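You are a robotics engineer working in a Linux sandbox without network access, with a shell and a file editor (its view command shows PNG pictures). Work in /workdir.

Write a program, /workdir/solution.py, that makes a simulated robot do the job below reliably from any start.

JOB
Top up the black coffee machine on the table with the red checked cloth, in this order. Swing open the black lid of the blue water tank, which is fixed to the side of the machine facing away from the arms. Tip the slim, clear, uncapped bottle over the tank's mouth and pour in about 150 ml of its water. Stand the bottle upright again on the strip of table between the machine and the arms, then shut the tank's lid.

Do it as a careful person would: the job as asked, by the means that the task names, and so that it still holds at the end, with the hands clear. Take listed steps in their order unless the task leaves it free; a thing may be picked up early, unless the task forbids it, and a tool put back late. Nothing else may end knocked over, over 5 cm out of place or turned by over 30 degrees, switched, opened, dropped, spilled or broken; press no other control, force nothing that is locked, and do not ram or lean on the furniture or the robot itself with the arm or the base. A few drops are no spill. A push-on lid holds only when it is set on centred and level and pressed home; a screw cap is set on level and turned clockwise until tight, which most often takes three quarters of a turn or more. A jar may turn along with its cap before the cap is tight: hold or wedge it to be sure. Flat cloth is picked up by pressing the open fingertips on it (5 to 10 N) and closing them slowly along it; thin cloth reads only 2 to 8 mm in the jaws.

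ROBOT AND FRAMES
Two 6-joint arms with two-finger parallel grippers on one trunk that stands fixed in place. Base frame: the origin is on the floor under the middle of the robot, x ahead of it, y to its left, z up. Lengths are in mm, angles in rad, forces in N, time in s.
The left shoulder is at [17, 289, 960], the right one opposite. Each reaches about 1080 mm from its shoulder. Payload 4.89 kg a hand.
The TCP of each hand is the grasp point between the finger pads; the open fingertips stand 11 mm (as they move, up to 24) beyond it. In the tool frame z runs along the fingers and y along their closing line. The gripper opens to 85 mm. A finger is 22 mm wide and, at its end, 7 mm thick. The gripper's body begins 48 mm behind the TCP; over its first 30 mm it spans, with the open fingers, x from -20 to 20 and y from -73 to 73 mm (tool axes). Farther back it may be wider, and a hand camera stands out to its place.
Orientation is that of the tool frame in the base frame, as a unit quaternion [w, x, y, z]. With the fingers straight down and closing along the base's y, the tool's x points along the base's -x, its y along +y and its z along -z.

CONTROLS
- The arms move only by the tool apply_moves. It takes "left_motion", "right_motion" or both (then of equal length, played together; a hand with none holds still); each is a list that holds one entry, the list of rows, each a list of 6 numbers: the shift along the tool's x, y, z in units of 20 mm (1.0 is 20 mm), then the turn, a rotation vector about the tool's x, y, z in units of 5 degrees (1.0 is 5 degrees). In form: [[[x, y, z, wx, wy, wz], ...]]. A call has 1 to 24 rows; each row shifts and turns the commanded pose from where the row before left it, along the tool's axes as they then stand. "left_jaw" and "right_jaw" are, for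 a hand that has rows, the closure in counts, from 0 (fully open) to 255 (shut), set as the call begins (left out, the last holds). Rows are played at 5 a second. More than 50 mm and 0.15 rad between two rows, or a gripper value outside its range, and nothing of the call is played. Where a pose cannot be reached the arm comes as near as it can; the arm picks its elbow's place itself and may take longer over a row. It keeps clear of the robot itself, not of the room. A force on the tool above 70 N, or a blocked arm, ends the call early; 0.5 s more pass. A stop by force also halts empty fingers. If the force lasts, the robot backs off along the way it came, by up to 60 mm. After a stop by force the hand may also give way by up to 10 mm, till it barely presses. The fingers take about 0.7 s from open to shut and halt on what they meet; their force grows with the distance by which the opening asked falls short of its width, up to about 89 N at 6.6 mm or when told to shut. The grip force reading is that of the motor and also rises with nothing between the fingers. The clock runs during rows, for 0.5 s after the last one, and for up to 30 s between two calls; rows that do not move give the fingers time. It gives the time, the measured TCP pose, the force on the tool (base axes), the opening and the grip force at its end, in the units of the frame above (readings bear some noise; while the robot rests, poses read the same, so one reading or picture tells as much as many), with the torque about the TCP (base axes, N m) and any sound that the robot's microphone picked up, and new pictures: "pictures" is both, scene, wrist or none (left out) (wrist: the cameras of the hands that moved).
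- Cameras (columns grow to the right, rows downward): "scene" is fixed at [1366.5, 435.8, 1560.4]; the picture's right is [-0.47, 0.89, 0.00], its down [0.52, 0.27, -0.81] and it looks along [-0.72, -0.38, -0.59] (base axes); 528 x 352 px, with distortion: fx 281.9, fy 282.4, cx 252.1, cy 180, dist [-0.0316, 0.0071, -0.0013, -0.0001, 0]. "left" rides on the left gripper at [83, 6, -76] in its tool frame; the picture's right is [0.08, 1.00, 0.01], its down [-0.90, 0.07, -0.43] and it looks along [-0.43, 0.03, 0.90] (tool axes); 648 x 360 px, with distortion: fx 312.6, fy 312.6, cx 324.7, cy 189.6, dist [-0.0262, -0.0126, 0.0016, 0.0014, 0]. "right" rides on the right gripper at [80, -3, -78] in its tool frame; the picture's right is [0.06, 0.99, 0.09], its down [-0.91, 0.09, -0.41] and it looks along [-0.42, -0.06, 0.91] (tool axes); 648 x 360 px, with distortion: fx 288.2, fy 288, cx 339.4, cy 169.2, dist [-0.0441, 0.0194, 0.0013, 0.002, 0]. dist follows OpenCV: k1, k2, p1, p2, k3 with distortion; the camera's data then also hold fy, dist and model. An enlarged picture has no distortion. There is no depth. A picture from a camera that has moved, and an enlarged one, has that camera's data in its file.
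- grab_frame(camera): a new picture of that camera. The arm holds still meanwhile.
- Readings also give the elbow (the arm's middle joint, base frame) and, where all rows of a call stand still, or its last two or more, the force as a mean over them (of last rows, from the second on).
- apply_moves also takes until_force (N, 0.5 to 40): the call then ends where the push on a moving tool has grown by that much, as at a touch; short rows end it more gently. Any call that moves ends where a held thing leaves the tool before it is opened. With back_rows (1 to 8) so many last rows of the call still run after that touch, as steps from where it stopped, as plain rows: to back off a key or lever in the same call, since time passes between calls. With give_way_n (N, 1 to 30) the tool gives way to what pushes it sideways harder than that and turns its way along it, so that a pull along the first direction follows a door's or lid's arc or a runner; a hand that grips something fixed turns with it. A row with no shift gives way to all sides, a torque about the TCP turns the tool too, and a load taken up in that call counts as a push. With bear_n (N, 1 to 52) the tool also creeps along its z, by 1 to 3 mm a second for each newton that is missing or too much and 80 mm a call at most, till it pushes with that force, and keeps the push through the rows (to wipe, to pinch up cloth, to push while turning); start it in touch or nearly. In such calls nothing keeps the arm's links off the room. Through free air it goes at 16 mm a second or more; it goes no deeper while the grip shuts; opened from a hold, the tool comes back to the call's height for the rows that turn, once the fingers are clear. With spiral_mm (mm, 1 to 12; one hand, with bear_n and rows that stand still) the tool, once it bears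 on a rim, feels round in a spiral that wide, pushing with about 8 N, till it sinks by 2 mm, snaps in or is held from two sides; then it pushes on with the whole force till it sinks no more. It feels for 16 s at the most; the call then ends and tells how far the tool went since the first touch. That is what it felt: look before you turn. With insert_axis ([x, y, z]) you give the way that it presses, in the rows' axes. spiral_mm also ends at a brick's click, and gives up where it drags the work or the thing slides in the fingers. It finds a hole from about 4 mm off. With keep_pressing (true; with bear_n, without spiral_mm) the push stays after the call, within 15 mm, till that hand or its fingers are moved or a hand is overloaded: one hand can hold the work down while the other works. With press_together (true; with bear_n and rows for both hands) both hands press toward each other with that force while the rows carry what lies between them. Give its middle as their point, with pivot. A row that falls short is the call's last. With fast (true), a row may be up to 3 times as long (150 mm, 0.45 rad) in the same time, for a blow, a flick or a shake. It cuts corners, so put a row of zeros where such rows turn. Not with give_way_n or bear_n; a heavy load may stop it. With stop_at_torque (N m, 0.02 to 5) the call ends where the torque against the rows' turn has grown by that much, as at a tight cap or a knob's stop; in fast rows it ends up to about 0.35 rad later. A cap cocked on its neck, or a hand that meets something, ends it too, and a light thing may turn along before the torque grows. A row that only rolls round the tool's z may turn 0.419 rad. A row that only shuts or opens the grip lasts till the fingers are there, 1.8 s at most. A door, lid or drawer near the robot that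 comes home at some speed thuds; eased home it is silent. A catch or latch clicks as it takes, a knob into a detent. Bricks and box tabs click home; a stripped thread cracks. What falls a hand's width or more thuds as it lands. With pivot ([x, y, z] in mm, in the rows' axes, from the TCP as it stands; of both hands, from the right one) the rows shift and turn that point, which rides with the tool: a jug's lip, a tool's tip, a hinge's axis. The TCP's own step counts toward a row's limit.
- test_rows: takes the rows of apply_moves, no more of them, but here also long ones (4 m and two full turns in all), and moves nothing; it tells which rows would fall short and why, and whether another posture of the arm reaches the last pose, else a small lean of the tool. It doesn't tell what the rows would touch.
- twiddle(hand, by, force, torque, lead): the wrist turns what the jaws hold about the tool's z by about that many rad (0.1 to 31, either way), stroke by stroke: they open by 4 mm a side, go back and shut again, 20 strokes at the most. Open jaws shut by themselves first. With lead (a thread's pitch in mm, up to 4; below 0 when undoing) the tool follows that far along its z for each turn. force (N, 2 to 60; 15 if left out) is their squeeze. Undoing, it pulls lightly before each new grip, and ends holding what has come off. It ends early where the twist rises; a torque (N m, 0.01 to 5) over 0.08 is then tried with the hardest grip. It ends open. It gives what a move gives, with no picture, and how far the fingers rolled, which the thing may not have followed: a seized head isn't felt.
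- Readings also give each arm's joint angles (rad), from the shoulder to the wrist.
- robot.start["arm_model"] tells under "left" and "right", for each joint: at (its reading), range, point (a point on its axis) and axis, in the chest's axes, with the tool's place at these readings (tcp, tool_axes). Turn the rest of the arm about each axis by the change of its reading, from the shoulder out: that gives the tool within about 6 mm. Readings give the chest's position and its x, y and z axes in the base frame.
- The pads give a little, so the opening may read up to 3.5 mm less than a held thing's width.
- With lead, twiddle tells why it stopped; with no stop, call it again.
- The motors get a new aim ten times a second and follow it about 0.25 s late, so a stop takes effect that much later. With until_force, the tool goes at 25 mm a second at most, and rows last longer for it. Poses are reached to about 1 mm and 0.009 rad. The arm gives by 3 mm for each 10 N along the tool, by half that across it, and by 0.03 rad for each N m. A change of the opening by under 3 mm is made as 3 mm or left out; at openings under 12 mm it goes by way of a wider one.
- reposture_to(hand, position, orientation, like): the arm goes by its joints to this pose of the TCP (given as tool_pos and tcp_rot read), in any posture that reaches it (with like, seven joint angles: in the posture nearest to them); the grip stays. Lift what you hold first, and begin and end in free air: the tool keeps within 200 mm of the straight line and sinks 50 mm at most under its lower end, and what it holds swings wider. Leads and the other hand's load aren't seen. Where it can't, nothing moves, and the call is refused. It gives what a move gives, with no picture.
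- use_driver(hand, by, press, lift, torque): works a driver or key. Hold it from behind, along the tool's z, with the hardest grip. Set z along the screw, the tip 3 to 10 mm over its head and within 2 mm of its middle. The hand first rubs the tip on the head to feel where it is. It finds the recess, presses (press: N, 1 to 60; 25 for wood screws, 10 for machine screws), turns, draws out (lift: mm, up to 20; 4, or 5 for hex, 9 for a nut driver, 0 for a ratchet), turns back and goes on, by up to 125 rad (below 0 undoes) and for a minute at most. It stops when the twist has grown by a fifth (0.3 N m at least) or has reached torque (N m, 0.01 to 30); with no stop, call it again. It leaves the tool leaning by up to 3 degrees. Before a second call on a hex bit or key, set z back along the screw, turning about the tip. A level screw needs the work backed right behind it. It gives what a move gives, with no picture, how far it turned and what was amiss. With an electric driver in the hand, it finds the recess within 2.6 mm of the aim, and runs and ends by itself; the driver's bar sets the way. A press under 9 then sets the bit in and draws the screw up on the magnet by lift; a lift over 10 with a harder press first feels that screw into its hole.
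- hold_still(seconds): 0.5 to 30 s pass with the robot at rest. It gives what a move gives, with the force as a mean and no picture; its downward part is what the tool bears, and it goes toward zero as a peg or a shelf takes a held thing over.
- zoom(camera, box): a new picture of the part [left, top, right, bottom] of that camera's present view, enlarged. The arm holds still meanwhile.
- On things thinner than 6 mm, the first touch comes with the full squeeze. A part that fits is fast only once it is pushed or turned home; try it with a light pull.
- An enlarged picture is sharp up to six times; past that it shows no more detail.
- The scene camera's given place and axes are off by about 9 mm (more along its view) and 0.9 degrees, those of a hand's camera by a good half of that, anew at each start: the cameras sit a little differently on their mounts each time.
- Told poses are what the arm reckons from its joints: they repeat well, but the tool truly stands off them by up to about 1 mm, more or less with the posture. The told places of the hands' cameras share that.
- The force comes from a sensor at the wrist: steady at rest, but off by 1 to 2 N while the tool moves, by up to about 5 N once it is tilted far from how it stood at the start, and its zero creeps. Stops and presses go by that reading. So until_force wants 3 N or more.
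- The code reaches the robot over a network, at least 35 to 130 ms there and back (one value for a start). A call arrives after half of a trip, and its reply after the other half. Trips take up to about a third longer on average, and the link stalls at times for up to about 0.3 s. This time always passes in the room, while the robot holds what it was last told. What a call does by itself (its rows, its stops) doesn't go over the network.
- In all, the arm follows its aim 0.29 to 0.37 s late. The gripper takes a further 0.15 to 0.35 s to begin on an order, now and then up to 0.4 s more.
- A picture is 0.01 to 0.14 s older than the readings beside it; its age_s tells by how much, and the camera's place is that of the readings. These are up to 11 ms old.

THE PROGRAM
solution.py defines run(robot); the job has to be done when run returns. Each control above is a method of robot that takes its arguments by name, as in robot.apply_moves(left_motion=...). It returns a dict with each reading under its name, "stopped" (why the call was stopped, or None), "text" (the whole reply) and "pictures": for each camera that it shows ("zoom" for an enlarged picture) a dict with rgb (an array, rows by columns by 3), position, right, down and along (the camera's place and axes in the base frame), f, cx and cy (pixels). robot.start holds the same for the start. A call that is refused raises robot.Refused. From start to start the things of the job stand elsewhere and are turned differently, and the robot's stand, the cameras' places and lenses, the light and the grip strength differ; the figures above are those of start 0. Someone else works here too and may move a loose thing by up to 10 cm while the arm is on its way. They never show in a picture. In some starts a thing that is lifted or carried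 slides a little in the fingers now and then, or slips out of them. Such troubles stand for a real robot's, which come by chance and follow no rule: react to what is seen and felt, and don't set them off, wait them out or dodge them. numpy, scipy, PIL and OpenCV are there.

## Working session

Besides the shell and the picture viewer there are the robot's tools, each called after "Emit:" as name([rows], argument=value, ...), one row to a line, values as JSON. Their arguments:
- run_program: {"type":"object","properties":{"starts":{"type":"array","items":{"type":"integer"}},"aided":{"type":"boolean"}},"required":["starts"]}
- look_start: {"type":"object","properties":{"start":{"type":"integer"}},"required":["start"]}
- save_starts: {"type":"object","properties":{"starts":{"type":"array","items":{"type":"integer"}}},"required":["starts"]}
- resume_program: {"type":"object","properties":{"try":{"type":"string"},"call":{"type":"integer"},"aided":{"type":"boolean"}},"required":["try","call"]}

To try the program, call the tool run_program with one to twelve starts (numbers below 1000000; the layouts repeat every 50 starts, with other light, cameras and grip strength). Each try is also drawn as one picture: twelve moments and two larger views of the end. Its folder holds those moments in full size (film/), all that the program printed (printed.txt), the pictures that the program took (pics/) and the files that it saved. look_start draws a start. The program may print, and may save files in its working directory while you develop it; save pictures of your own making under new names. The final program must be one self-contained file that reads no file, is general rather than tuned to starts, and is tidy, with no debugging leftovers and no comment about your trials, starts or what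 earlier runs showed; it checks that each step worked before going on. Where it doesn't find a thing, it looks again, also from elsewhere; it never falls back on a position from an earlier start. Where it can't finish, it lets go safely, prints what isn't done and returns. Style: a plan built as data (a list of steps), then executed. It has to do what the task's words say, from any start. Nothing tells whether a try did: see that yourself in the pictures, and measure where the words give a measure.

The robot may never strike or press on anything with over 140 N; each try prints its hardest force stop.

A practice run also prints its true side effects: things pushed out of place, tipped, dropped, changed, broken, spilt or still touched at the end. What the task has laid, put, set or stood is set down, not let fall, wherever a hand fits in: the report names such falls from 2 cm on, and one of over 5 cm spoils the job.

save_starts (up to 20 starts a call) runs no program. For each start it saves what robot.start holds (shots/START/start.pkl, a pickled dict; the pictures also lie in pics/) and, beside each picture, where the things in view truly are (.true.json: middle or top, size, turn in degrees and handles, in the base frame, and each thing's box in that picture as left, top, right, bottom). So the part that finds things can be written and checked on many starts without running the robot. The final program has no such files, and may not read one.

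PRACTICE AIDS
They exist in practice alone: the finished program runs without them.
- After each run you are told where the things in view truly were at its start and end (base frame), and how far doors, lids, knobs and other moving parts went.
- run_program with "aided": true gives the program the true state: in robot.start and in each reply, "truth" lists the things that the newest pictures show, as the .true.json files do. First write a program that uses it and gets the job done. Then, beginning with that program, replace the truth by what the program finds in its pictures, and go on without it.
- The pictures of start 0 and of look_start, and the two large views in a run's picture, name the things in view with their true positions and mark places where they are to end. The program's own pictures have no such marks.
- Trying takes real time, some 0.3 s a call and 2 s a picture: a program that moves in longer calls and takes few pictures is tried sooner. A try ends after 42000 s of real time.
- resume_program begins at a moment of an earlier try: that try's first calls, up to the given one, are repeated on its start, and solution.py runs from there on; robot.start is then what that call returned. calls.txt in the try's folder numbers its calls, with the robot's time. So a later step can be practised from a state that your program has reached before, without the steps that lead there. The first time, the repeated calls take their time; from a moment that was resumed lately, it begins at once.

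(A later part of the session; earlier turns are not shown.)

```bash
cd /workdir; cat src/p5*.py
```

```text
# ---------------------------------------------------------------- choosing how to do each step

def best_of(rate, ranges, count=4000, rounds=7, brood=200, hints=(), first_spread=0.1):
    """A random search that narrows in on the choice of the highest merit; returns both."""
    low, high = np.array(ranges, float).T
    choices = np.vstack([RNG.uniform(low, high, (count, len(low))), *hints])
    merit = np.concatenate([rate(part) for part in np.array_split(choices, count // 2000 + 1)])
    for spread in first_spread * 0.7 ** np.arange(rounds):
        best = np.argsort(-merit)[:brood // 10]
        parents, one, other = choices[RNG.choice(best, (3, brood))]
        noise = spread * (high - low) * RNG.normal(size=parents.shape)
        fresh = np.clip(parents + noise + (one - other) * RNG.uniform(-0.7, 0.7, (brood, 1)).clip(0), low, high)
        choices, merit = np.vstack([choices[best], fresh]), np.r_[merit[best], rate(fresh)]
    return merit.max(), choices[merit.argmax()]


def blend(*shares):
    """One merit from several margins, each given as a share of what would be ample; below 0 if one is lacking."""
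    shares = np.clip(np.broadcast_arrays(*shares), -3, 1)
    least = shares.min(0)
    return np.where(least > 0, least * (0.7 + 0.3 * shares.mean(0)), np.minimum(shares, 0).sum(0))


FINGERTIPS = np.vstack([grid(np.linspace(-11, 11, 7), [-7.5, 0, 7.5], np.linspace(-12, 24, 13)),
                        grid([-7, 0, 7], [-12.5, 12.5], np.linspace(-12, 12, 9))])
LID_LEAD = 3 * DEG
BACK_OFF = shift(0, 0, -40.0)


def lid_half_thickness(points):
    """Half the thickness of the lid's plate or handle above points of the lid frame."""
    x, y = points[..., 0], points[..., 1]
    dx, dy = np.abs(x - HANDLE_MIDDLE[0]) - HANDLE_HALF + 8, y - HANDLE_MIDDLE[1] + 8
    off_bar = np.hypot(np.maximum(dx, 0), np.maximum(dy, 0)) + np.minimum(np.maximum(dx, dy), 0) - 8
    half = np.where((np.abs(off_bar) < HANDLE_RADIUS) & (y > 0),
                    np.sqrt(np.abs(HANDLE_RADIUS ** 2 - off_bar ** 2)), -np.inf)
    x0, x1, y0, y1, z0, z1 = LID_BOXES[0]
    return np.where((x > x0) & (x < x1) & (y > y0) & (y < y1), (z1 - z0) / 2, half)


def lid_touches(styles, side, angles):
    """Poses in the lid frame at which shut fingertips touch the handle from below (side -1) or above (1).

    A style is: the place along the handle, the fingers' bearing in the lid's plane, their dip
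    through that plane with the lid shut and with it open, and their roll.
    """
    along, bearing, dip_shut, dip_open, roll = styles.T[..., None]
    dip = dip_shut + (dip_open - dip_shut) * np.clip(angles / LID_OPEN, 0, 1)
    poses = (shift(*HANDLE_MIDDLE) @ shift(along, 2.5, 0) @ turn(2, -bearing) @ turn(0, np.pi / 2 + dip)
             @ turn(2, roll) @ shift(0, 0, -6.0))
    points = carry(poses, FINGERTIPS)
    poses[..., 2, 3] += side * (lid_half_thickness(points) - side * (points[..., 2] - HANDLE_MIDDLE[2])).max(-1)
    return poses


@dataclass
class Stroke:
    """A way to push the lid along its arc."""
    merit: float
    style: np.ndarray
    hand: str
    side: int

    def poses(self, machine, angles):
        angles = np.atleast_1d(angles)
        return machine @ turn(0, angles) @ lid_touches(self.style[None], self.side, angles)[0]


def choose_stroke(room, hand, side):
    """The roomiest way to lift the lid by its handle (side -1) or to press it shut (side 1)."""
    room = replace(room, lid_angles=())
    angles = np.linspace(-LID_LEAD * (side < 0), LID_OPEN + LID_LEAD * (side > 0), 7)
    body = hand_balls(SHUT, pads=False)
    tips = np.pad(FINGERTIPS[FINGERTIPS[:, 2] > 23], ((0, 0), (0, 1)))

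    def rate(styles):
        touches = lid_touches(styles, side, angles)
        paths = room.machine @ turn(0, angles) @ touches
        paths = np.concatenate([paths[:, :1] @ BACK_OFF, paths, paths[:, -1:] @ BACK_OFF], 1)
        _, slack, gap = room.rate(hand, paths, body)
        lid_gap = box_gap(place_balls(touches, body), LID_BOXES).min(-1)
        tip_gap = box_gap(place_balls(turn(0, angles) @ touches, tips), MACHINE_BOXES + [TANK_BOX]).min(-1)
        askew = 0.5 * styles[:, 2] ** 2 + 0.3 * styles[:, 3] ** 2 + 0.1 * np.sin(2 * styles[:, 4]) ** 2
        return blend(slack / 0.2, gap / 18, lid_gap / 9, tip_gap / 7) * (1 - askew)

    ranges = [(-34, 34), (-100 * DEG, 100 * DEG), (-10 * DEG, 35 * DEG), (-45 * DEG, 35 * DEG), (-2.4, 3.9)]
    return Stroke(*best_of(rate, ranges), hand, side)


STAND_OFF = shift(0, 0, -85.0)
LIFT = shift(0, 0, 80.0)
SAG = 25.0
HELD_WIDTH = 2 * BOTTLE_RADIUS
TILTS = np.array([CARRY_TILT, 62 * DEG, 78 * DEG, 90 * DEG, MOST_TILT])


def bottle_gap(balls):
    """Least gap between a bottle and balls of its frame."""
    out, up = np.hypot(balls[..., 0], balls[..., 1])[..., None], balls[..., 2, None]
    heights = np.linspace(0, BOTTLE_HEIGHT, 40)
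    apart = np.hypot(np.maximum(out - np.interp(heights, *BOTTLE_SHAPE.T), 0), up - heights)
    return (apart.min(-1) - balls[..., 3]).min(-1)


def side_grips():
    """Tool poses in the bottle frame that hold its body from the side and touch it with the pads alone."""
    height, pitch, roll = grid([75, 90, 105], np.array([5, 13, 19, 25]) * DEG, [0, np.pi]).T
    grips = shift(0, 0, height) @ turn(1, np.pi / 2 + pitch) @ turn(2, roll)
    return grips[bottle_gap(place_balls(grips, hand_balls(HELD_WIDTH, pads=False))) > 2.5]


def laden_balls(grip, sags=(0,)):
    """Balls that cover a hand and the bottle in it, slid down by each of the sags."""
    return np.vstack([hand_balls(HELD_WIDTH), *place_balls(np.linalg.inv(shift(0, 0, sags) @ grip), BOTTLE_BALLS)])


def tipped(styles, tilts):
    """Poses in the machine frame of a bottle tipped over the tank, with its lip just above the mouth.

    A style is: the bearing toward which it pours, the lip's place along the tank, the bottle's
    spin about its own axis, and extra height.
    """
    bearing, along, spin, extra = styles.T[..., None]
    rise = 18 + extra + BOTTLE_HEIGHT * np.maximum(np.cos(tilts), 0) + (BOTTLE_RADIUS - NECK_RADIUS) * np.sin(tilts)
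    return (shift(*MOUTH) @ shift(along, 0, rise) @ turn(2, bearing) @ shift(-18, 0, 0) @ turn(1, tilts)
            @ shift(-NECK_RADIUS, 0, -BOTTLE_HEIGHT) @ turn(2, spin))


def choose_tipping(room, hand, grip, near, hints=()):
    """The roomiest style of pouring with this grip, not far from the joint angles near."""
    def rate(styles):
        joints, slack, gap = room.rate(hand, room.machine @ tipped(styles, TILTS) @ grip, laden_balls(grip))
        way = np.linalg.norm(np.nan_to_num(joints[:, 0] - near) * JOINT_WEIGHTS, axis=1)
        return blend(slack / 0.3, gap / 14) * (1 - 0.06 * way - styles[:, 3] / 200 - np.abs(styles[:, 1]) / 300)

    return best_of(rate, [(-200 * DEG, 20 * DEG), (-22, 22), (-130 * DEG, 130 * DEG), (0, 25)], 500, 4, 60, hints)


def choose_stances(room, hand, grip, spots, step):
    """For each spot, the roomiest side from which to take or leave the bottle.

    Returns the merits, the bottle's spins and the joint angles with the bottle lifted.
    """
    spins = np.arange(0, 2 * np.pi, step)
    poses = (room.standing(spots.T)[:, None] @ turn(2, spins) @ grip).reshape(-1, 4, 4)
    joints, slack, gap = room.rate(hand, np.stack([poses @ STAND_OFF, poses, LIFT @ poses], 1), hand_balls(OPEN))
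    merit = blend(slack / 0.25, gap / 25).reshape(len(spots), -1)
    best = np.argmax(merit + 0.1 * ndimage.gaussian_filter1d(merit.clip(0), 0.3 / step, mode="wrap"), 1)
    rows = np.arange(len(spots))
    return merit[rows, best], spins[best], joints[rows * len(spins) + best, -1]


def on_strip(spots):
    """Whether a bottle at these spots stands wholly on the strip."""
    middle, half = np.add(STRIP[0::2], STRIP[1::2]) / 2, np.subtract(STRIP[1::2], STRIP[0::2]) / 2
    return np.all(np.abs(spots - middle) <= half - BOTTLE_RADIUS, axis=-1)


def free_spots(room):
    """Spots of the table with room for the bottle, those along the strip's middle among them."""
    spots = grid(np.arange(-195, 216, 25), np.mean(STRIP[2:]) + np.r_[-22, 0:401:40])
    return spots[room.elbow_room(spots) > BOTTLE_RADIUS + 3]


def choose_spot(room, hand, grip, wanted):
    """The free spot nearest to the wanted one at which this grip has room to leave the bottle."""
    spots = free_spots(room)
    spots = spots[choose_stances(room, hand, grip, spots, 3 * DEG)[0] > 0]
    if not len(spots):
        raise Failed(f"the {hand} hand has no room to leave the bottle")
    return spots[np.argmin(np.linalg.norm(spots - wanted, axis=1) + 500 * (on_strip(wanted) & ~on_strip(spots)))]


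@dataclass
class Leg:
    """One hand's turn with the bottle: it takes it, pours if tipping is given, and leaves it at the spot."""
    hand: str
    grip: np.ndarray
    spot: np.ndarray
    tipping: np.ndarray = None


def choose_legs(room, with_pour):
    """The roomiest way of the bottle onto the strip, by way of the tank if asked.

    Where no one hand reaches everything, the hands pass the bottle on by standing it on the table.
    """
    spots = np.vstack([room.bottle, free_spots(room)])
    room = replace(room, bottle=None)
    holds = list(itertools.product(SIDES, side_grips()))
    merits, _, joints = map(np.array, zip(*(choose_stances(room, *hold, spots, 9 * DEG) for hold in holds)))

    def cost(merit):
        return 1 / np.maximum(merit, 1e-6)

    reach = cost(merits) + [[grip[2, 3] / 150] for _, grip in holds]
    crowding = cost(np.minimum((room.elbow_room(spots) - BOTTLE_RADIUS) / 25, 1))
    way = np.linalg.norm(np.nan_to_num(joints[:, :, None] - joints[:, None]) * JOINT_WEIGHTS, axis=-1)
    moving = reach[:, :, None] + reach[:, None] + crowding + 0.1 * way
    pouring, tippings = np.full_like(moving, 1e7), {}
    for k in range(len(holds) * with_pour):
        merit, tippings[k] = choose_tipping(room, *holds[k], joints[k, 0])
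        pouring[k] = moving[k] + 2 * cost(merit)
    count = len(spots)
    graph = np.block([[moving.min(0), pouring.min(0)], [np.zeros((count, count)), moving.min(0)]])
    total, before = dijkstra(graph, indices=0 if with_pour else count, return_predecessors=True)
    node = count + np.argmin(total[count:] + 1e6 * ~on_strip(spots))
    if total[node] > 1e3 or not on_strip(spots[node - count]):
        raise Failed("the hands have no room to handle the bottle")
    legs = []
    while before[node] >= 0:
        pours, a, b = before[node] < count <= node, before[node] % count, node % count
        k = (pouring if pours else moving)[:, a, b].argmin()
        legs.insert(0, Leg(*holds[k], spots[b], tippings[k] if pours else None))
        node = before[node]
    return legs


def choose_rest(room, hand):
    """Joint angles at which an arm waits, swung aside as far as it has room."""
    joints = grid(np.linspace(-0.7, -0.3, 5), [-0.25, -0.1], [1.3], [1.0], [1.57], [0])
    return joints[np.argmax(np.minimum(room.gap(hand, joints, hand_balls(OPEN)), 2 * CLEARANCE))]


@dataclass
class Subject:
    """Something to look at: its middle's pose and its points in the machine frame, and where to see it from.

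    head_on is what a view along its x axis is worth, against one from the side.
    """
    middle: np.ndarray
    points: np.ndarray
    slants: tuple
    distances: tuple
    head_on: float = 1.0


def bottle_subject(pose, *wishes):
    points = carry(pose, grid([-25, 25], [-25, 25], [10, 50, 100, 180]))
    return Subject(pose @ shift(0, 0, BOTTLE_HEIGHT / 2), points, *wishes)


def choose_view(room, hand, eye, subject, near, before):
    """Joint angles, not far from near, at which a hand's camera has the subject in clear view.

    eye is the camera's pose in the tool frame; the view is to differ from the views before.
    """
    ample = np.clip(room.gap(hand, choose_rest(room, hand), hand_balls(OPEN)), CLEARANCE, 2 * CLEARANCE)

    def cameras(choices):
        bearing, slant, distance, roll = choices.T
        return (subject.middle @ turn(2, bearing) @ turn(1, np.pi - slant) @ turn(2, roll + bearing)
                @ shift(0, 0, -distance) @ turn(0, -ABOVE_MIDDLE))

    def rate(choices):
        poses = cameras(choices)
        joints, slack, gap = room.rate(hand, (room.machine @ poses @ np.linalg.inv(eye))[:, None], hand_balls(OPEN))
        eyes = poses[:, None, :3, 3]
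        against_tank = hidden(subject.points, 3 * subject.points - 2 * eyes, [TANK_BOX])
        clear = 1 - np.maximum(room.hides(eyes, subject.points), 0.15 * against_tank).mean(1)
        way = np.linalg.norm(np.nan_to_num(joints[:, 0] - near) * JOINT_WEIGHTS, axis=1)
        steps = [step_between(view.pose, room.machine @ poses) for view in before]
        novelty = [np.hypot(step[:, 3], step[:, 4]) / (28 * DEG) for step in steps]
        novelty += [np.abs(step[:, 5]) / (50 * DEG) for step in steps]
        aside = np.interp(np.abs(np.sin(choices[:, 0])), [0, 0.55], [subject.head_on, 1])
        upward = np.clip(poses[:, 2, 2], 0, 0.5)
        worth = (0.02 + clear ** 2) * aside * (1 - 1.5 * upward)
        return blend(slack / 0.25, gap / ample, *novelty) * worth * (1 - 0.06 * way)

    merit, choice = best_of(rate, [(-np.pi, np.pi), subject.slants, subject.distances, (-np.pi, np.pi)], 1900, 3, 100)
    if merit <= 0:
        raise Failed(f"the {hand} hand has no place to look from")
    return solve_arm(hand, room.machine @ cameras(choice) @ np.linalg.inv(eye))
```

```bash
cd /workdir; cat src/p6*.py src/p7*.py
```

```text
# ---------------------------------------------------------------- pictures

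FAINT_EDGE, CHANCE_EDGES = 0.1, 0.1


class View:
    """One picture. Its camera's pose is the told one, put right by the camera's entry in mounts."""

    def __init__(self, camera, picture, mounts):
        self.camera, self.mounts = camera, mounts
        self.rgb = np.asarray(picture["rgb"], np.float32)
        axes = np.column_stack([picture["right"], picture["down"], picture["along"]])
        self.told = make_pose(picture["position"], Rotation.from_matrix(axes).as_matrix())
        self.focus = np.array([picture["f"], picture.get("fy") or picture["f"]])
        self.centre = np.array([picture["cx"], picture["cy"]])
        self.dist = np.zeros(5) if picture.get("dist") is None else np.asarray(picture["dist"])
        self.redness = (self.rgb[..., 0] - self.rgb[..., 1]) / (self.rgb[..., 0] + self.rgb[..., 1] + 30)
        tone = cv2.GaussianBlur(np.sqrt(self.rgb + 10), (0, 0), 1.0)
        down, right = np.gradient(tone, axis=(0, 1))
        slope = right + 1j * down
        edges = -(slope ** 2).sum(-1) / ((np.abs(slope) ** 2).sum(-1) + FAINT_EDGE ** 2)
        self.edges = np.dstack([edges.real, edges.imag])

    @property
    def pose(self):
        return self.told @ twist(self.mounts[self.camera])

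    def pixels(self, points):
        """Where points of the base frame appear; NaN if they lie behind or far beside the camera."""
        x, y, z = np.moveaxis(carry(np.linalg.inv(self.pose), points), -1, 0)
        z = np.where(z > 0.45 * np.hypot(x, y), z, np.nan)
        x, y = x / z, y / z
        k1, k2, p1, p2, k3 = self.dist
        r = x * x + y * y
        gain = 1 + r * (k1 + r * (k2 + r * k3))
        bent = [x * gain + 2 * p1 * x * y + p2 * (r + 2 * x * x), y * gain + 2 * p2 * x * y + p1 * (r + 2 * y * y)]
        return np.stack(bent, -1) * self.focus + self.centre

    def along_edges(self, points, tangents):
        """For points of curves: near 1 where an edge of the picture runs along the curve, NaN out of view."""
        pixels = self.pixels(points)
        x, y = np.moveaxis(self.pixels(points + tangents) - pixels, -1, 0)
        edge_x, edge_y = np.moveaxis(sample(self.edges, pixels), -1, 0)
        strength = np.hypot(edge_x, edge_y) + 1e-9
        agreement = (edge_x * (x * x - y * y) + edge_y * 2 * x * y) / (strength * (x * x + y * y) + 1e-12)
        return strength * np.maximum(agreement, 0) ** 8


def sample(image, pixels):
    """The image's values at pixels, NaN outside it."""
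    flat = np.nan_to_num(pixels, nan=-9).reshape(len(pixels), -1, 2).astype(np.float32)
    values = cv2.remap(image, flat, None, cv2.INTER_LINEAR, borderMode=cv2.BORDER_CONSTANT, borderValue=(np.nan,) * 4)
    return values.reshape(pixels.shape[:-1] + image.shape[2:])


# ---------------------------------------------------------------- finding the table and the machine

CHECK = np.array([39.5, 38.5])
CLOTH = shift(5.2, -124.6, TABLE_Z) @ np.diag([*CHECK, 1, 1])
CELL = 12
USUAL_TABLE = shift(600, 0, 720)
MOUNT_DOUBT = np.array([4.0, 4.0, 6.0, 0.45 * DEG, 0.45 * DEG, 0.45 * DEG])


def floor_plan(frame, reach, step):
    """A square of points in a frame's x-y plane, indexed by x and y."""
    line = np.arange(-reach + step / 2, reach, step)
    return carry(frame, np.stack([*np.meshgrid(line, line, indexing="ij"), np.zeros((len(line),) * 2)], -1))


def read_checks(view, machine, reach=10):
    """For points of the table's plane (machine frame): the checks' two waves, and whether they show clean."""
    points = floor_plan(CLOTH, reach, 1 / CELL)
    redness = sample(view.redness, view.pixels(carry(machine, points)))
    shown = ndimage.minimum_filter(np.isfinite(redness), CELL + 1, mode="constant")
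    redness = np.nan_to_num(redness).astype(float)
    window = np.r_[0.5, np.ones(CELL - 1), 0.5] / CELL

    def mean(values):
        return cv2.sepFilter2D(values, -1, window, window)

    phase = 2 * np.pi * carry(np.linalg.inv(CLOTH), points)[..., :2]
    waves = mean(redness[..., None] * np.cos(phase)) + 1j * mean(redness[..., None] * np.sin(phase))
    power = np.abs(waves).prod(-1)
    clean = shown & (4 * power > 0.72 * (mean(redness ** 2) - mean(redness) ** 2)) & (power > 0.03 ** 2)
    if clean.any():
        clean &= power > 0.35 * np.median(power[clean])
    return points, waves, clean, shown


def on_table(points, margin):
    low, high = np.add(TABLE_TOP[0::2], margin), np.subtract(TABLE_TOP[1::2], margin)
    return np.all((points[..., :2] > low) & (points[..., :2] < high), -1)


def in_sight(eye, points, margin=15.0):
    """Whether points of the table's plane lie on its top and clear of the machine, as seen from eye."""
    boxes = np.array(MACHINE_BOXES + [TANK_BOX]) + margin / 2 * np.array([-1, 1, -1, 1, -1, 0])
    return on_table(points, margin) & ~hidden(eye, points, boxes)


def sight_weights(clean, shown):
    """How much each point speaks for lying on the cloth and in sight."""
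    return np.where(clean, 1.0, -0.5 * shown)


def spot_machine(views):
    """The machine's rough pose, from the run of the checks and from where they show; None if they don't."""
    pitch, bins = 4.0, 1024
    frequency = np.add.outer(*np.outer([1, 1j], np.fft.fftshift(np.fft.fftfreq(bins, pitch))[1:]))
    guesses = []
    for view in views:
        redness = np.nan_to_num(sample(view.redness, view.pixels(floor_plan(USUAL_TABLE, 700, pitch))))
        spectrum = np.abs(np.fft.fftshift(np.fft.fft2(redness, (bins, bins))))[1:, 1:]
        spectrum *= np.rot90(spectrum) * (np.abs(np.abs(frequency) * CHECK.mean() - 1) < 0.2)
        peak, eye = frequency.flat[spectrum.argmax()], view.pose[2, 3]
        guesses.append((spectrum.max(), np.angle(peak), eye - (eye - USUAL_TABLE[2, 3]) * abs(peak) * CHECK.mean()))
    _, yaw, height = max(guesses)
    frame = shift(*USUAL_TABLE[:2, 3], height) @ turn(2, yaw) @ np.linalg.inv(MAP_MIDDLE)
    readings = [[part[::CELL // 2, ::CELL // 2] for part in read_checks(view, frame, 18)] for view in views]
    bare = np.vstack([points[clean] for points, _, clean, _ in readings])
    if len(bare) < 60:
        return None
    middle = np.percentile(bare, [2, 98], axis=0).mean(0)

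    def placed(choices):
        x, y, quarters = choices.T
        return shift(*middle) @ shift(x, y, 0) @ turn(2, np.floor(quarters) * np.pi / 2) @ np.linalg.inv(MAP_MIDDLE)

    def rate(choices):
        back, merit = np.linalg.inv(placed(choices)).astype(np.float32), 0
        for view, (points, _, clean, shown) in zip(views, readings):
            near = shown & (np.abs(points - middle).max(-1) < 370)
            marks = np.vstack([carry(np.linalg.inv(frame), view.pose[:3, 3]), points[near]]).astype(np.float32)
            marks = carry(back, marks)
            merit = merit + in_sight(marks[:, :1], marks[:, 1:]) @ sight_weights(clean, shown)[near]
        return merit / len(bare)

    found = [best_of(rate, [(-110, 110), (-110, 110), (k, k)], 100, 4, 30) for k in range(4)]
    return frame @ placed(max(found, key=lambda pair: pair[0])[1])


def match_checks(view, machine):
    """Points of the cloth (machine frame) and the pixels at which they show."""
    points, waves, clean, shown = (part[::CELL // 2, ::CELL // 2] for part in read_checks(view, machine))
    if clean.sum() < 20:
        return np.zeros((0, 3)), np.zeros((0, 2))
    eye, mean = carry(np.linalg.inv(machine), view.pose[:3, 3]), waves[clean].mean(0)
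    slips = np.pad((np.angle(mean) / (2 * np.pi) + grid([-1, 0, 1], [-1, 0, 1])) * CHECK, ((0, 0), (0, 1)))[:, None]
    sighted = in_sight(eye - slips, points[shown] - slips)
    best = np.argmax(sighted @ sight_weights(clean, shown)[shown] - (slips ** 2).sum((1, 2)) / 12 ** 2)
    clean[shown] &= sighted[best]
    warp = np.pad(np.angle(waves[clean] / mean) / (2 * np.pi) * CHECK, ((0, 0), (0, 1)))
    return points[clean] - slips[best] - warp, view.pixels(carry(machine, points[clean]))


def fit_machine(views, machine):
    """The machine's pose that fits the checks in all views; the cameras' mounts are put right on the way.

    Also returns how far the checks are off in the worst view, in pixels.
    """
    mounts = views[0].mounts

    def misses(guess):
        mounts.update(zip(mounts, guess[4:].reshape(-1, 6) * MOUNT_DOUBT))
        pose = machine @ shift(*guess[:3]) @ turn(2, guess[3] * DEG)
        return [np.nan_to_num(view.pixels(carry(pose, points)) - pixels) for view, (points, pixels) in matches]

    def costs(guess):
        return np.r_[np.vstack(misses(guess)).ravel() / 0.3, guess[4:] * 0.5]

    for _ in range(3):
        matches = [(view, match_checks(view, machine)) for view in views]
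        if not any(len(points) for _, (points, _) in matches):
            raise Failed("the cloth's checks do not show clearly")
        guess = np.r_[np.zeros(4), (np.array(list(mounts.values())) / MOUNT_DOUBT).ravel()]
        guess = optimize.least_squares(costs, guess, loss="soft_l1", max_nfev=30).x
        worst = max(np.median(np.hypot(*miss.T)) for miss in misses(guess) if len(miss))
        machine = machine @ shift(*guess[:3]) @ turn(2, guess[3] * DEG)
    return machine, worst


def map_clutter(views, machine, bottle):
    """For each cell of the table's map, the distance to the nearest part of the top not seen bare."""
    cells = floor_plan(MAP_MIDDLE, MAP_REACH, MAP_STEP)
    pattern = -np.clip(2 * np.cos(2 * np.pi * carry(np.linalg.inv(CLOTH), cells)[..., :2]), -1, 1).sum(-1)
    mean = partial(ndimage.gaussian_filter, sigma=1.7)

    def spread(a, b):
        return mean(a * b) - mean(a) * mean(b)

    bare = ~on_table(cells, 20) | (np.linalg.norm(cells[..., :2] - bottle, axis=-1) < BOTTLE_RADIUS + 15)
    for view in views:
        tone = np.log(sample(view.rgb.sum(-1), view.pixels(carry(machine, cells))) + 40).astype(float)
        bare |= spread(tone, pattern) > 0.9 * np.sqrt(spread(pattern, pattern) * (spread(tone, tone) + 1e-3))
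    return ndimage.distance_transform_edt(~ndimage.binary_opening(~bare)) * MAP_STEP


# ---------------------------------------------------------------- finding the bottle and its water

def radial(bearings):
    return np.stack([np.cos(bearings), np.sin(bearings), np.zeros_like(bearings)], -1)


def outline(eyes):
    """Points, tangents and outward directions of the bottle's outline from each eye, in the bottle frame."""
    x, y, z = eyes.T[..., None]
    bearing, away = np.arctan2(y, x), np.hypot(x, y)
    heights = np.arange(13, BOTTLE_HEIGHT, 5.0)
    radii = np.interp(heights, *BOTTLE_SHAPE.T)
    slopes = np.interp(heights + 1, *BOTTLE_SHAPE.T) - radii
    with np.errstate(invalid="ignore"):
        aside = np.arccos((radii - slopes * (heights - z)) * np.cos(FACET / 2) / away)
    parts = []
    for side in -1, 1:
        outward = radial(np.round((bearing + side * aside) / FACET) * FACET)
        parts.append([outward * radii[:, None] + heights[:, None] * Z, outward * slopes[:, None] + Z, outward])
    rim, foot = np.linspace(-2.9, 2.9, 14), np.linspace(-1.1, 1.1, 14)
    from_above = away * np.cos(foot) - BOTTLE_RADIUS < 0.75 * z
    for arc, corner in (rim, BOTTLE_SHAPE[-1] - 0.7), (foot, BOTTLE_SHAPE[from_above.astype(int)]):
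        outward = radial(bearing + arc)
        parts.append([outward * 0.98 * corner[..., 1:] + corner[..., :1] * Z, np.cross(outward, Z), outward])
    return np.concatenate(parts, 2)


def outline_match(view, poses, machine):
    """How well a bottle at each of the poses fits a view: its outline has edges, and it tints what is behind."""
    points, tangents, outward = outline((np.linalg.inv(poses) @ view.pose)[:, :3, 3])
    inside, outside = (sample(view.redness, view.pixels(carry(poses, points + side * outward))) for side in (-3.5, 1))
    tint = 0.3 * np.clip(20 * (outside - inside), -1, 1) - np.clip((inside - 0.22) / 0.12, 0, 1)
    points, tangents = carry(poses, points), tangents @ np.swapaxes(poses[:, :3, :3], 1, 2)
    match = view.along_edges(points, tangents) - CHANCE_EDGES + tint
    back = np.linalg.inv(machine)
    match[hidden(carry(back, view.pose[:3, 3]), carry(back, points), MACHINE_BOXES[:1])] = 0
    return np.nan_to_num(match).mean(1)


def spot_bottle(room, views, around, reach):
    """How surely each view shows the bottle standing, at the likeliest spot within reach of another, and that spot."""
    def matches(choices):
        poses = room.standing(choices.T) @ turn(2, choices[:, 2] if choices.shape[1] > 2 else 0)
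        return np.array([outline_match(view, poses, room.machine) for view in views])

    def rate(choices):
        return matches(choices).mean(0) + 0.06 * np.exp(-((choices[:, :2] - around) ** 2).sum(1) / 12 ** 2)

    _, rough = best_of(rate, np.add.outer(around, [-reach, reach]), reach ** 2 // 5, 2, 200, [around], 2 / reach)
    _, choice = best_of(rate, [*np.add.outer(rough, [-5, 5]), (0, FACET)], 400, 5, 100)
    return matches(choice[None])[:, 0], choice[:2]


def see_grip(room, hand, sightings, grip):
    """By which grip near the given one a hand holds the bottle, from pairs of a view and that hand's pose.

    Returns the merit, the grip and the bottle's pose as each view sees it: the other hand's
    camera may see it a little aside.
    """
    def grips(slides):
        x, y, z, pitch, yaw, _ = slides.T
        return shift(*grip[:3, 3]) @ shift(x, y, z) @ turn(1, pitch) @ turn(0, yaw) @ shift(*-grip[:3, 3]) @ grip

    def placed(slides):
        for view, tool in sightings:
            poses = tool @ np.linalg.inv(grips(slides))
            if view.camera != hand:
                poses[:, :3, 3] += slides[:, 5:] * np.cross(poses[:, :3, 2], view.pose[:3, 2])
            yield view, poses

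    def rate(slides):
        match = np.mean([outline_match(view, poses, room.machine) for view, poses in placed(slides)], 0)
        return match - 0.01 * np.linalg.norm(slides / [6, 2, 12, 5 * DEG, 1 * DEG, 4], axis=1)

    reach = np.array([12, 2, 36, 12 * DEG, 1 * DEG, 5])
    found = [best_of(rate, share * np.c_[-reach, reach], 3000, 12, 300, [np.zeros(6)], 0.12) for share in (1, 0.4)]
    merit, slide = max(found, key=lambda pair: pair[0])
    slides = slide + np.outer(np.arange(-12, 12, 0.25), np.eye(6)[2])
    slides = slides[[ndimage.gaussian_filter1d(rate(slides), 9).argmax()]]
    return merit, grips(slides)[0], [poses[0] for _, poses in placed(slides)]


BORE = np.array([[2.5, 31.0], [9.5, 36.2], [130, 36.2], [175, 17.0], [195, 17.0]])
SLICES = np.arange(BORE[0, 0] + 0.25, BOTTLE_HEIGHT, 0.5)


def water_volume(tilt, levels):
    """What a bottle at this tilt holds up to levels above the middle of its foot."""
    radii = np.interp(SLICES, *BORE.T)
    share = np.clip(np.subtract.outer(levels, SLICES * np.cos(tilt)) / (radii * max(np.sin(tilt), 0.01)), -1, 1)
    return (np.arccos(-share) + share * np.sqrt(1 - share ** 2)) @ radii ** 2 * 0.5 / 1000


def inner_wall():
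    """Points evenly strewn over the bottle's inner wall and floor, and the normals there."""
    count = 150000
    heights, floor = RNG.uniform(BORE[0, 0] - BORE[0, 1] / 2, BORE[3, 0], count), BORE[0, 0]
    outward = turn(2, RNG.uniform(0, 2 * np.pi, count))[:, :3, 0]
    radii = np.interp(heights, *BORE.T) * np.sqrt(1 - np.maximum(floor - heights, 0) * 2 / BORE[0, 1])
    slopes = np.interp(heights + 0.5, *BORE.T) - np.interp(heights - 0.5, *BORE.T)
    normals = np.where((heights < floor)[:, None], Z, outward - slopes[:, None] * Z)
    return outward * radii[:, None] + np.maximum(heights, floor)[:, None] * Z, normals


VOLUMES = np.arange(4.0, 450.0)


def water_match(view, pose):
    """For each of the VOLUMES, how well the line where so much water meets the wall fits the view."""
    points, normals = inner_wall()
    points, tangents = carry(pose, points), np.cross(normals @ pose[:3, :3].T, Z)
    match = view.along_edges(points.reshape(500, -1, 3), tangents.reshape(500, -1, 3)).ravel()
    levels = np.arange(-40, 140, 0.25)
    bins = np.searchsorted(levels + 0.125, points[:, 2] - pose[2, 3])
    weights = np.linalg.norm(tangents, axis=1)
    total, length = (ndimage.gaussian_filter1d(np.bincount(bins, values, len(levels))[:len(levels)], 1.5)
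                     for values in (np.nan_to_num(match - CHANCE_EDGES) * weights, weights))
    return np.interp(VOLUMES, water_volume(np.arccos(min(pose[2, 2], 1)), levels), total / (length + 30))


# ---------------------------------------------------------------- pouring by measure

AMOUNT, NEAR_ENOUGH, LARGEST_SPLASH = 150.0, 7.0, 60.0
GAUGE_TILTS = CARRY_TILT + np.array([0, 7, 14]) * DEG
SPLASH_TILTS = np.linspace(72 * DEG, MOST_TILT, 61)
ROW_TIME, WEIR_FLOW = 0.2, 0.63
LIKELY_FILLING = np.interp(VOLUMES, [120, 180, 300, 360], [-0.1, 0, 0, -0.1])
WATER_SEEN = 0.035


def splash_course(tilt, rows):
    """The tilts, row by row, that tip the bottle, hold it for so many rows and tip it back."""
    ramp = tilt - np.array([12, 9, 6, 3]) * DEG
    return np.r_[ramp, np.full(rows, tilt), ramp[::-1]]


def outflow(volume, course):
    """How much of the volume runs over the bottle's lip, as over a weir, in a course of tilts."""
    levels, left = np.arange(-90, 110, 2.0), volume
    for tilt in course:
        lip = max(BORE[-2:] @ [np.cos(tilt), -np.sin(tilt)])
        head = np.interp(left, water_volume(tilt, levels), levels) - lip
        left -= ROW_TIME * WEIR_FLOW * max(head, 0) ** 1.5
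    return volume - left


class Measure:
    """Keeps count of the water that has left the bottle, and doses the next splash.

    evidence holds, for the start and after each splash, what speaks for each of the VOLUMES.
    """

    def __init__(self):
        self.evidence, self.likely, self.flows = [0.0], LIKELY_FILLING, None
        self.poured = self.left = self.before = self.tilt = self.extra_tilt = 0.0

    def read(self, one, other):
        """Take in the water_match of two cameras, which may disagree by a steady amount."""
        biases = np.arange(-18, 19)
        match = np.interp(np.add.outer(biases, VOLUMES), VOLUMES, one)
        match += np.interp(np.add.outer(-biases, VOLUMES), VOLUMES, other)
        self.evidence[-1] = self.evidence[-1] + ndimage.gaussian_filter1d(match / 2, 5) + self.likely
        bias = np.argmax(np.max(self.evidence, 2).sum(0) - 0.001 * np.abs(biases))
        first, last = self.evidence[0][bias], self.evidence[-1][bias]
        self.left = VOLUMES[last.argmax()]
        self.poured = VOLUMES[first.argmax()] - self.left
        if last.max() - last[np.abs(VOLUMES - self.left) > 30].max() < WATER_SEEN:
            raise Failed("the water in the bottle does not show clearly")

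    def next_splash(self):
        """The course of tilts for the next part of the amount, put right by how the last one came out."""
        if self.flows is not None:
            error = self.tilt - np.interp(max(self.before - self.left, 1), self.flows, SPLASH_TILTS)
            self.extra_tilt += 0.7 * np.clip(error, -2.5 * DEG, 2.5 * DEG)
        missing = AMOUNT - self.poured
        amount = min(missing, 6 + 0.7 * missing, LARGEST_SPLASH)
        rows = int(np.clip(amount / 3.5, 4, 16))
        self.flows = [outflow(self.left, splash_course(tilt, rows)) for tilt in SPLASH_TILTS]
        self.before, self.tilt = self.left, np.interp(amount, self.flows, SPLASH_TILTS)
        self.likely = -0.0005 * np.abs(VOLUMES - self.left + amount) - 0.001 * np.maximum(VOLUMES - self.left - 10, 0)
        self.evidence.append(0.0)
        return splash_course(min(self.tilt + self.extra_tilt, MOST_TILT), rows)
```

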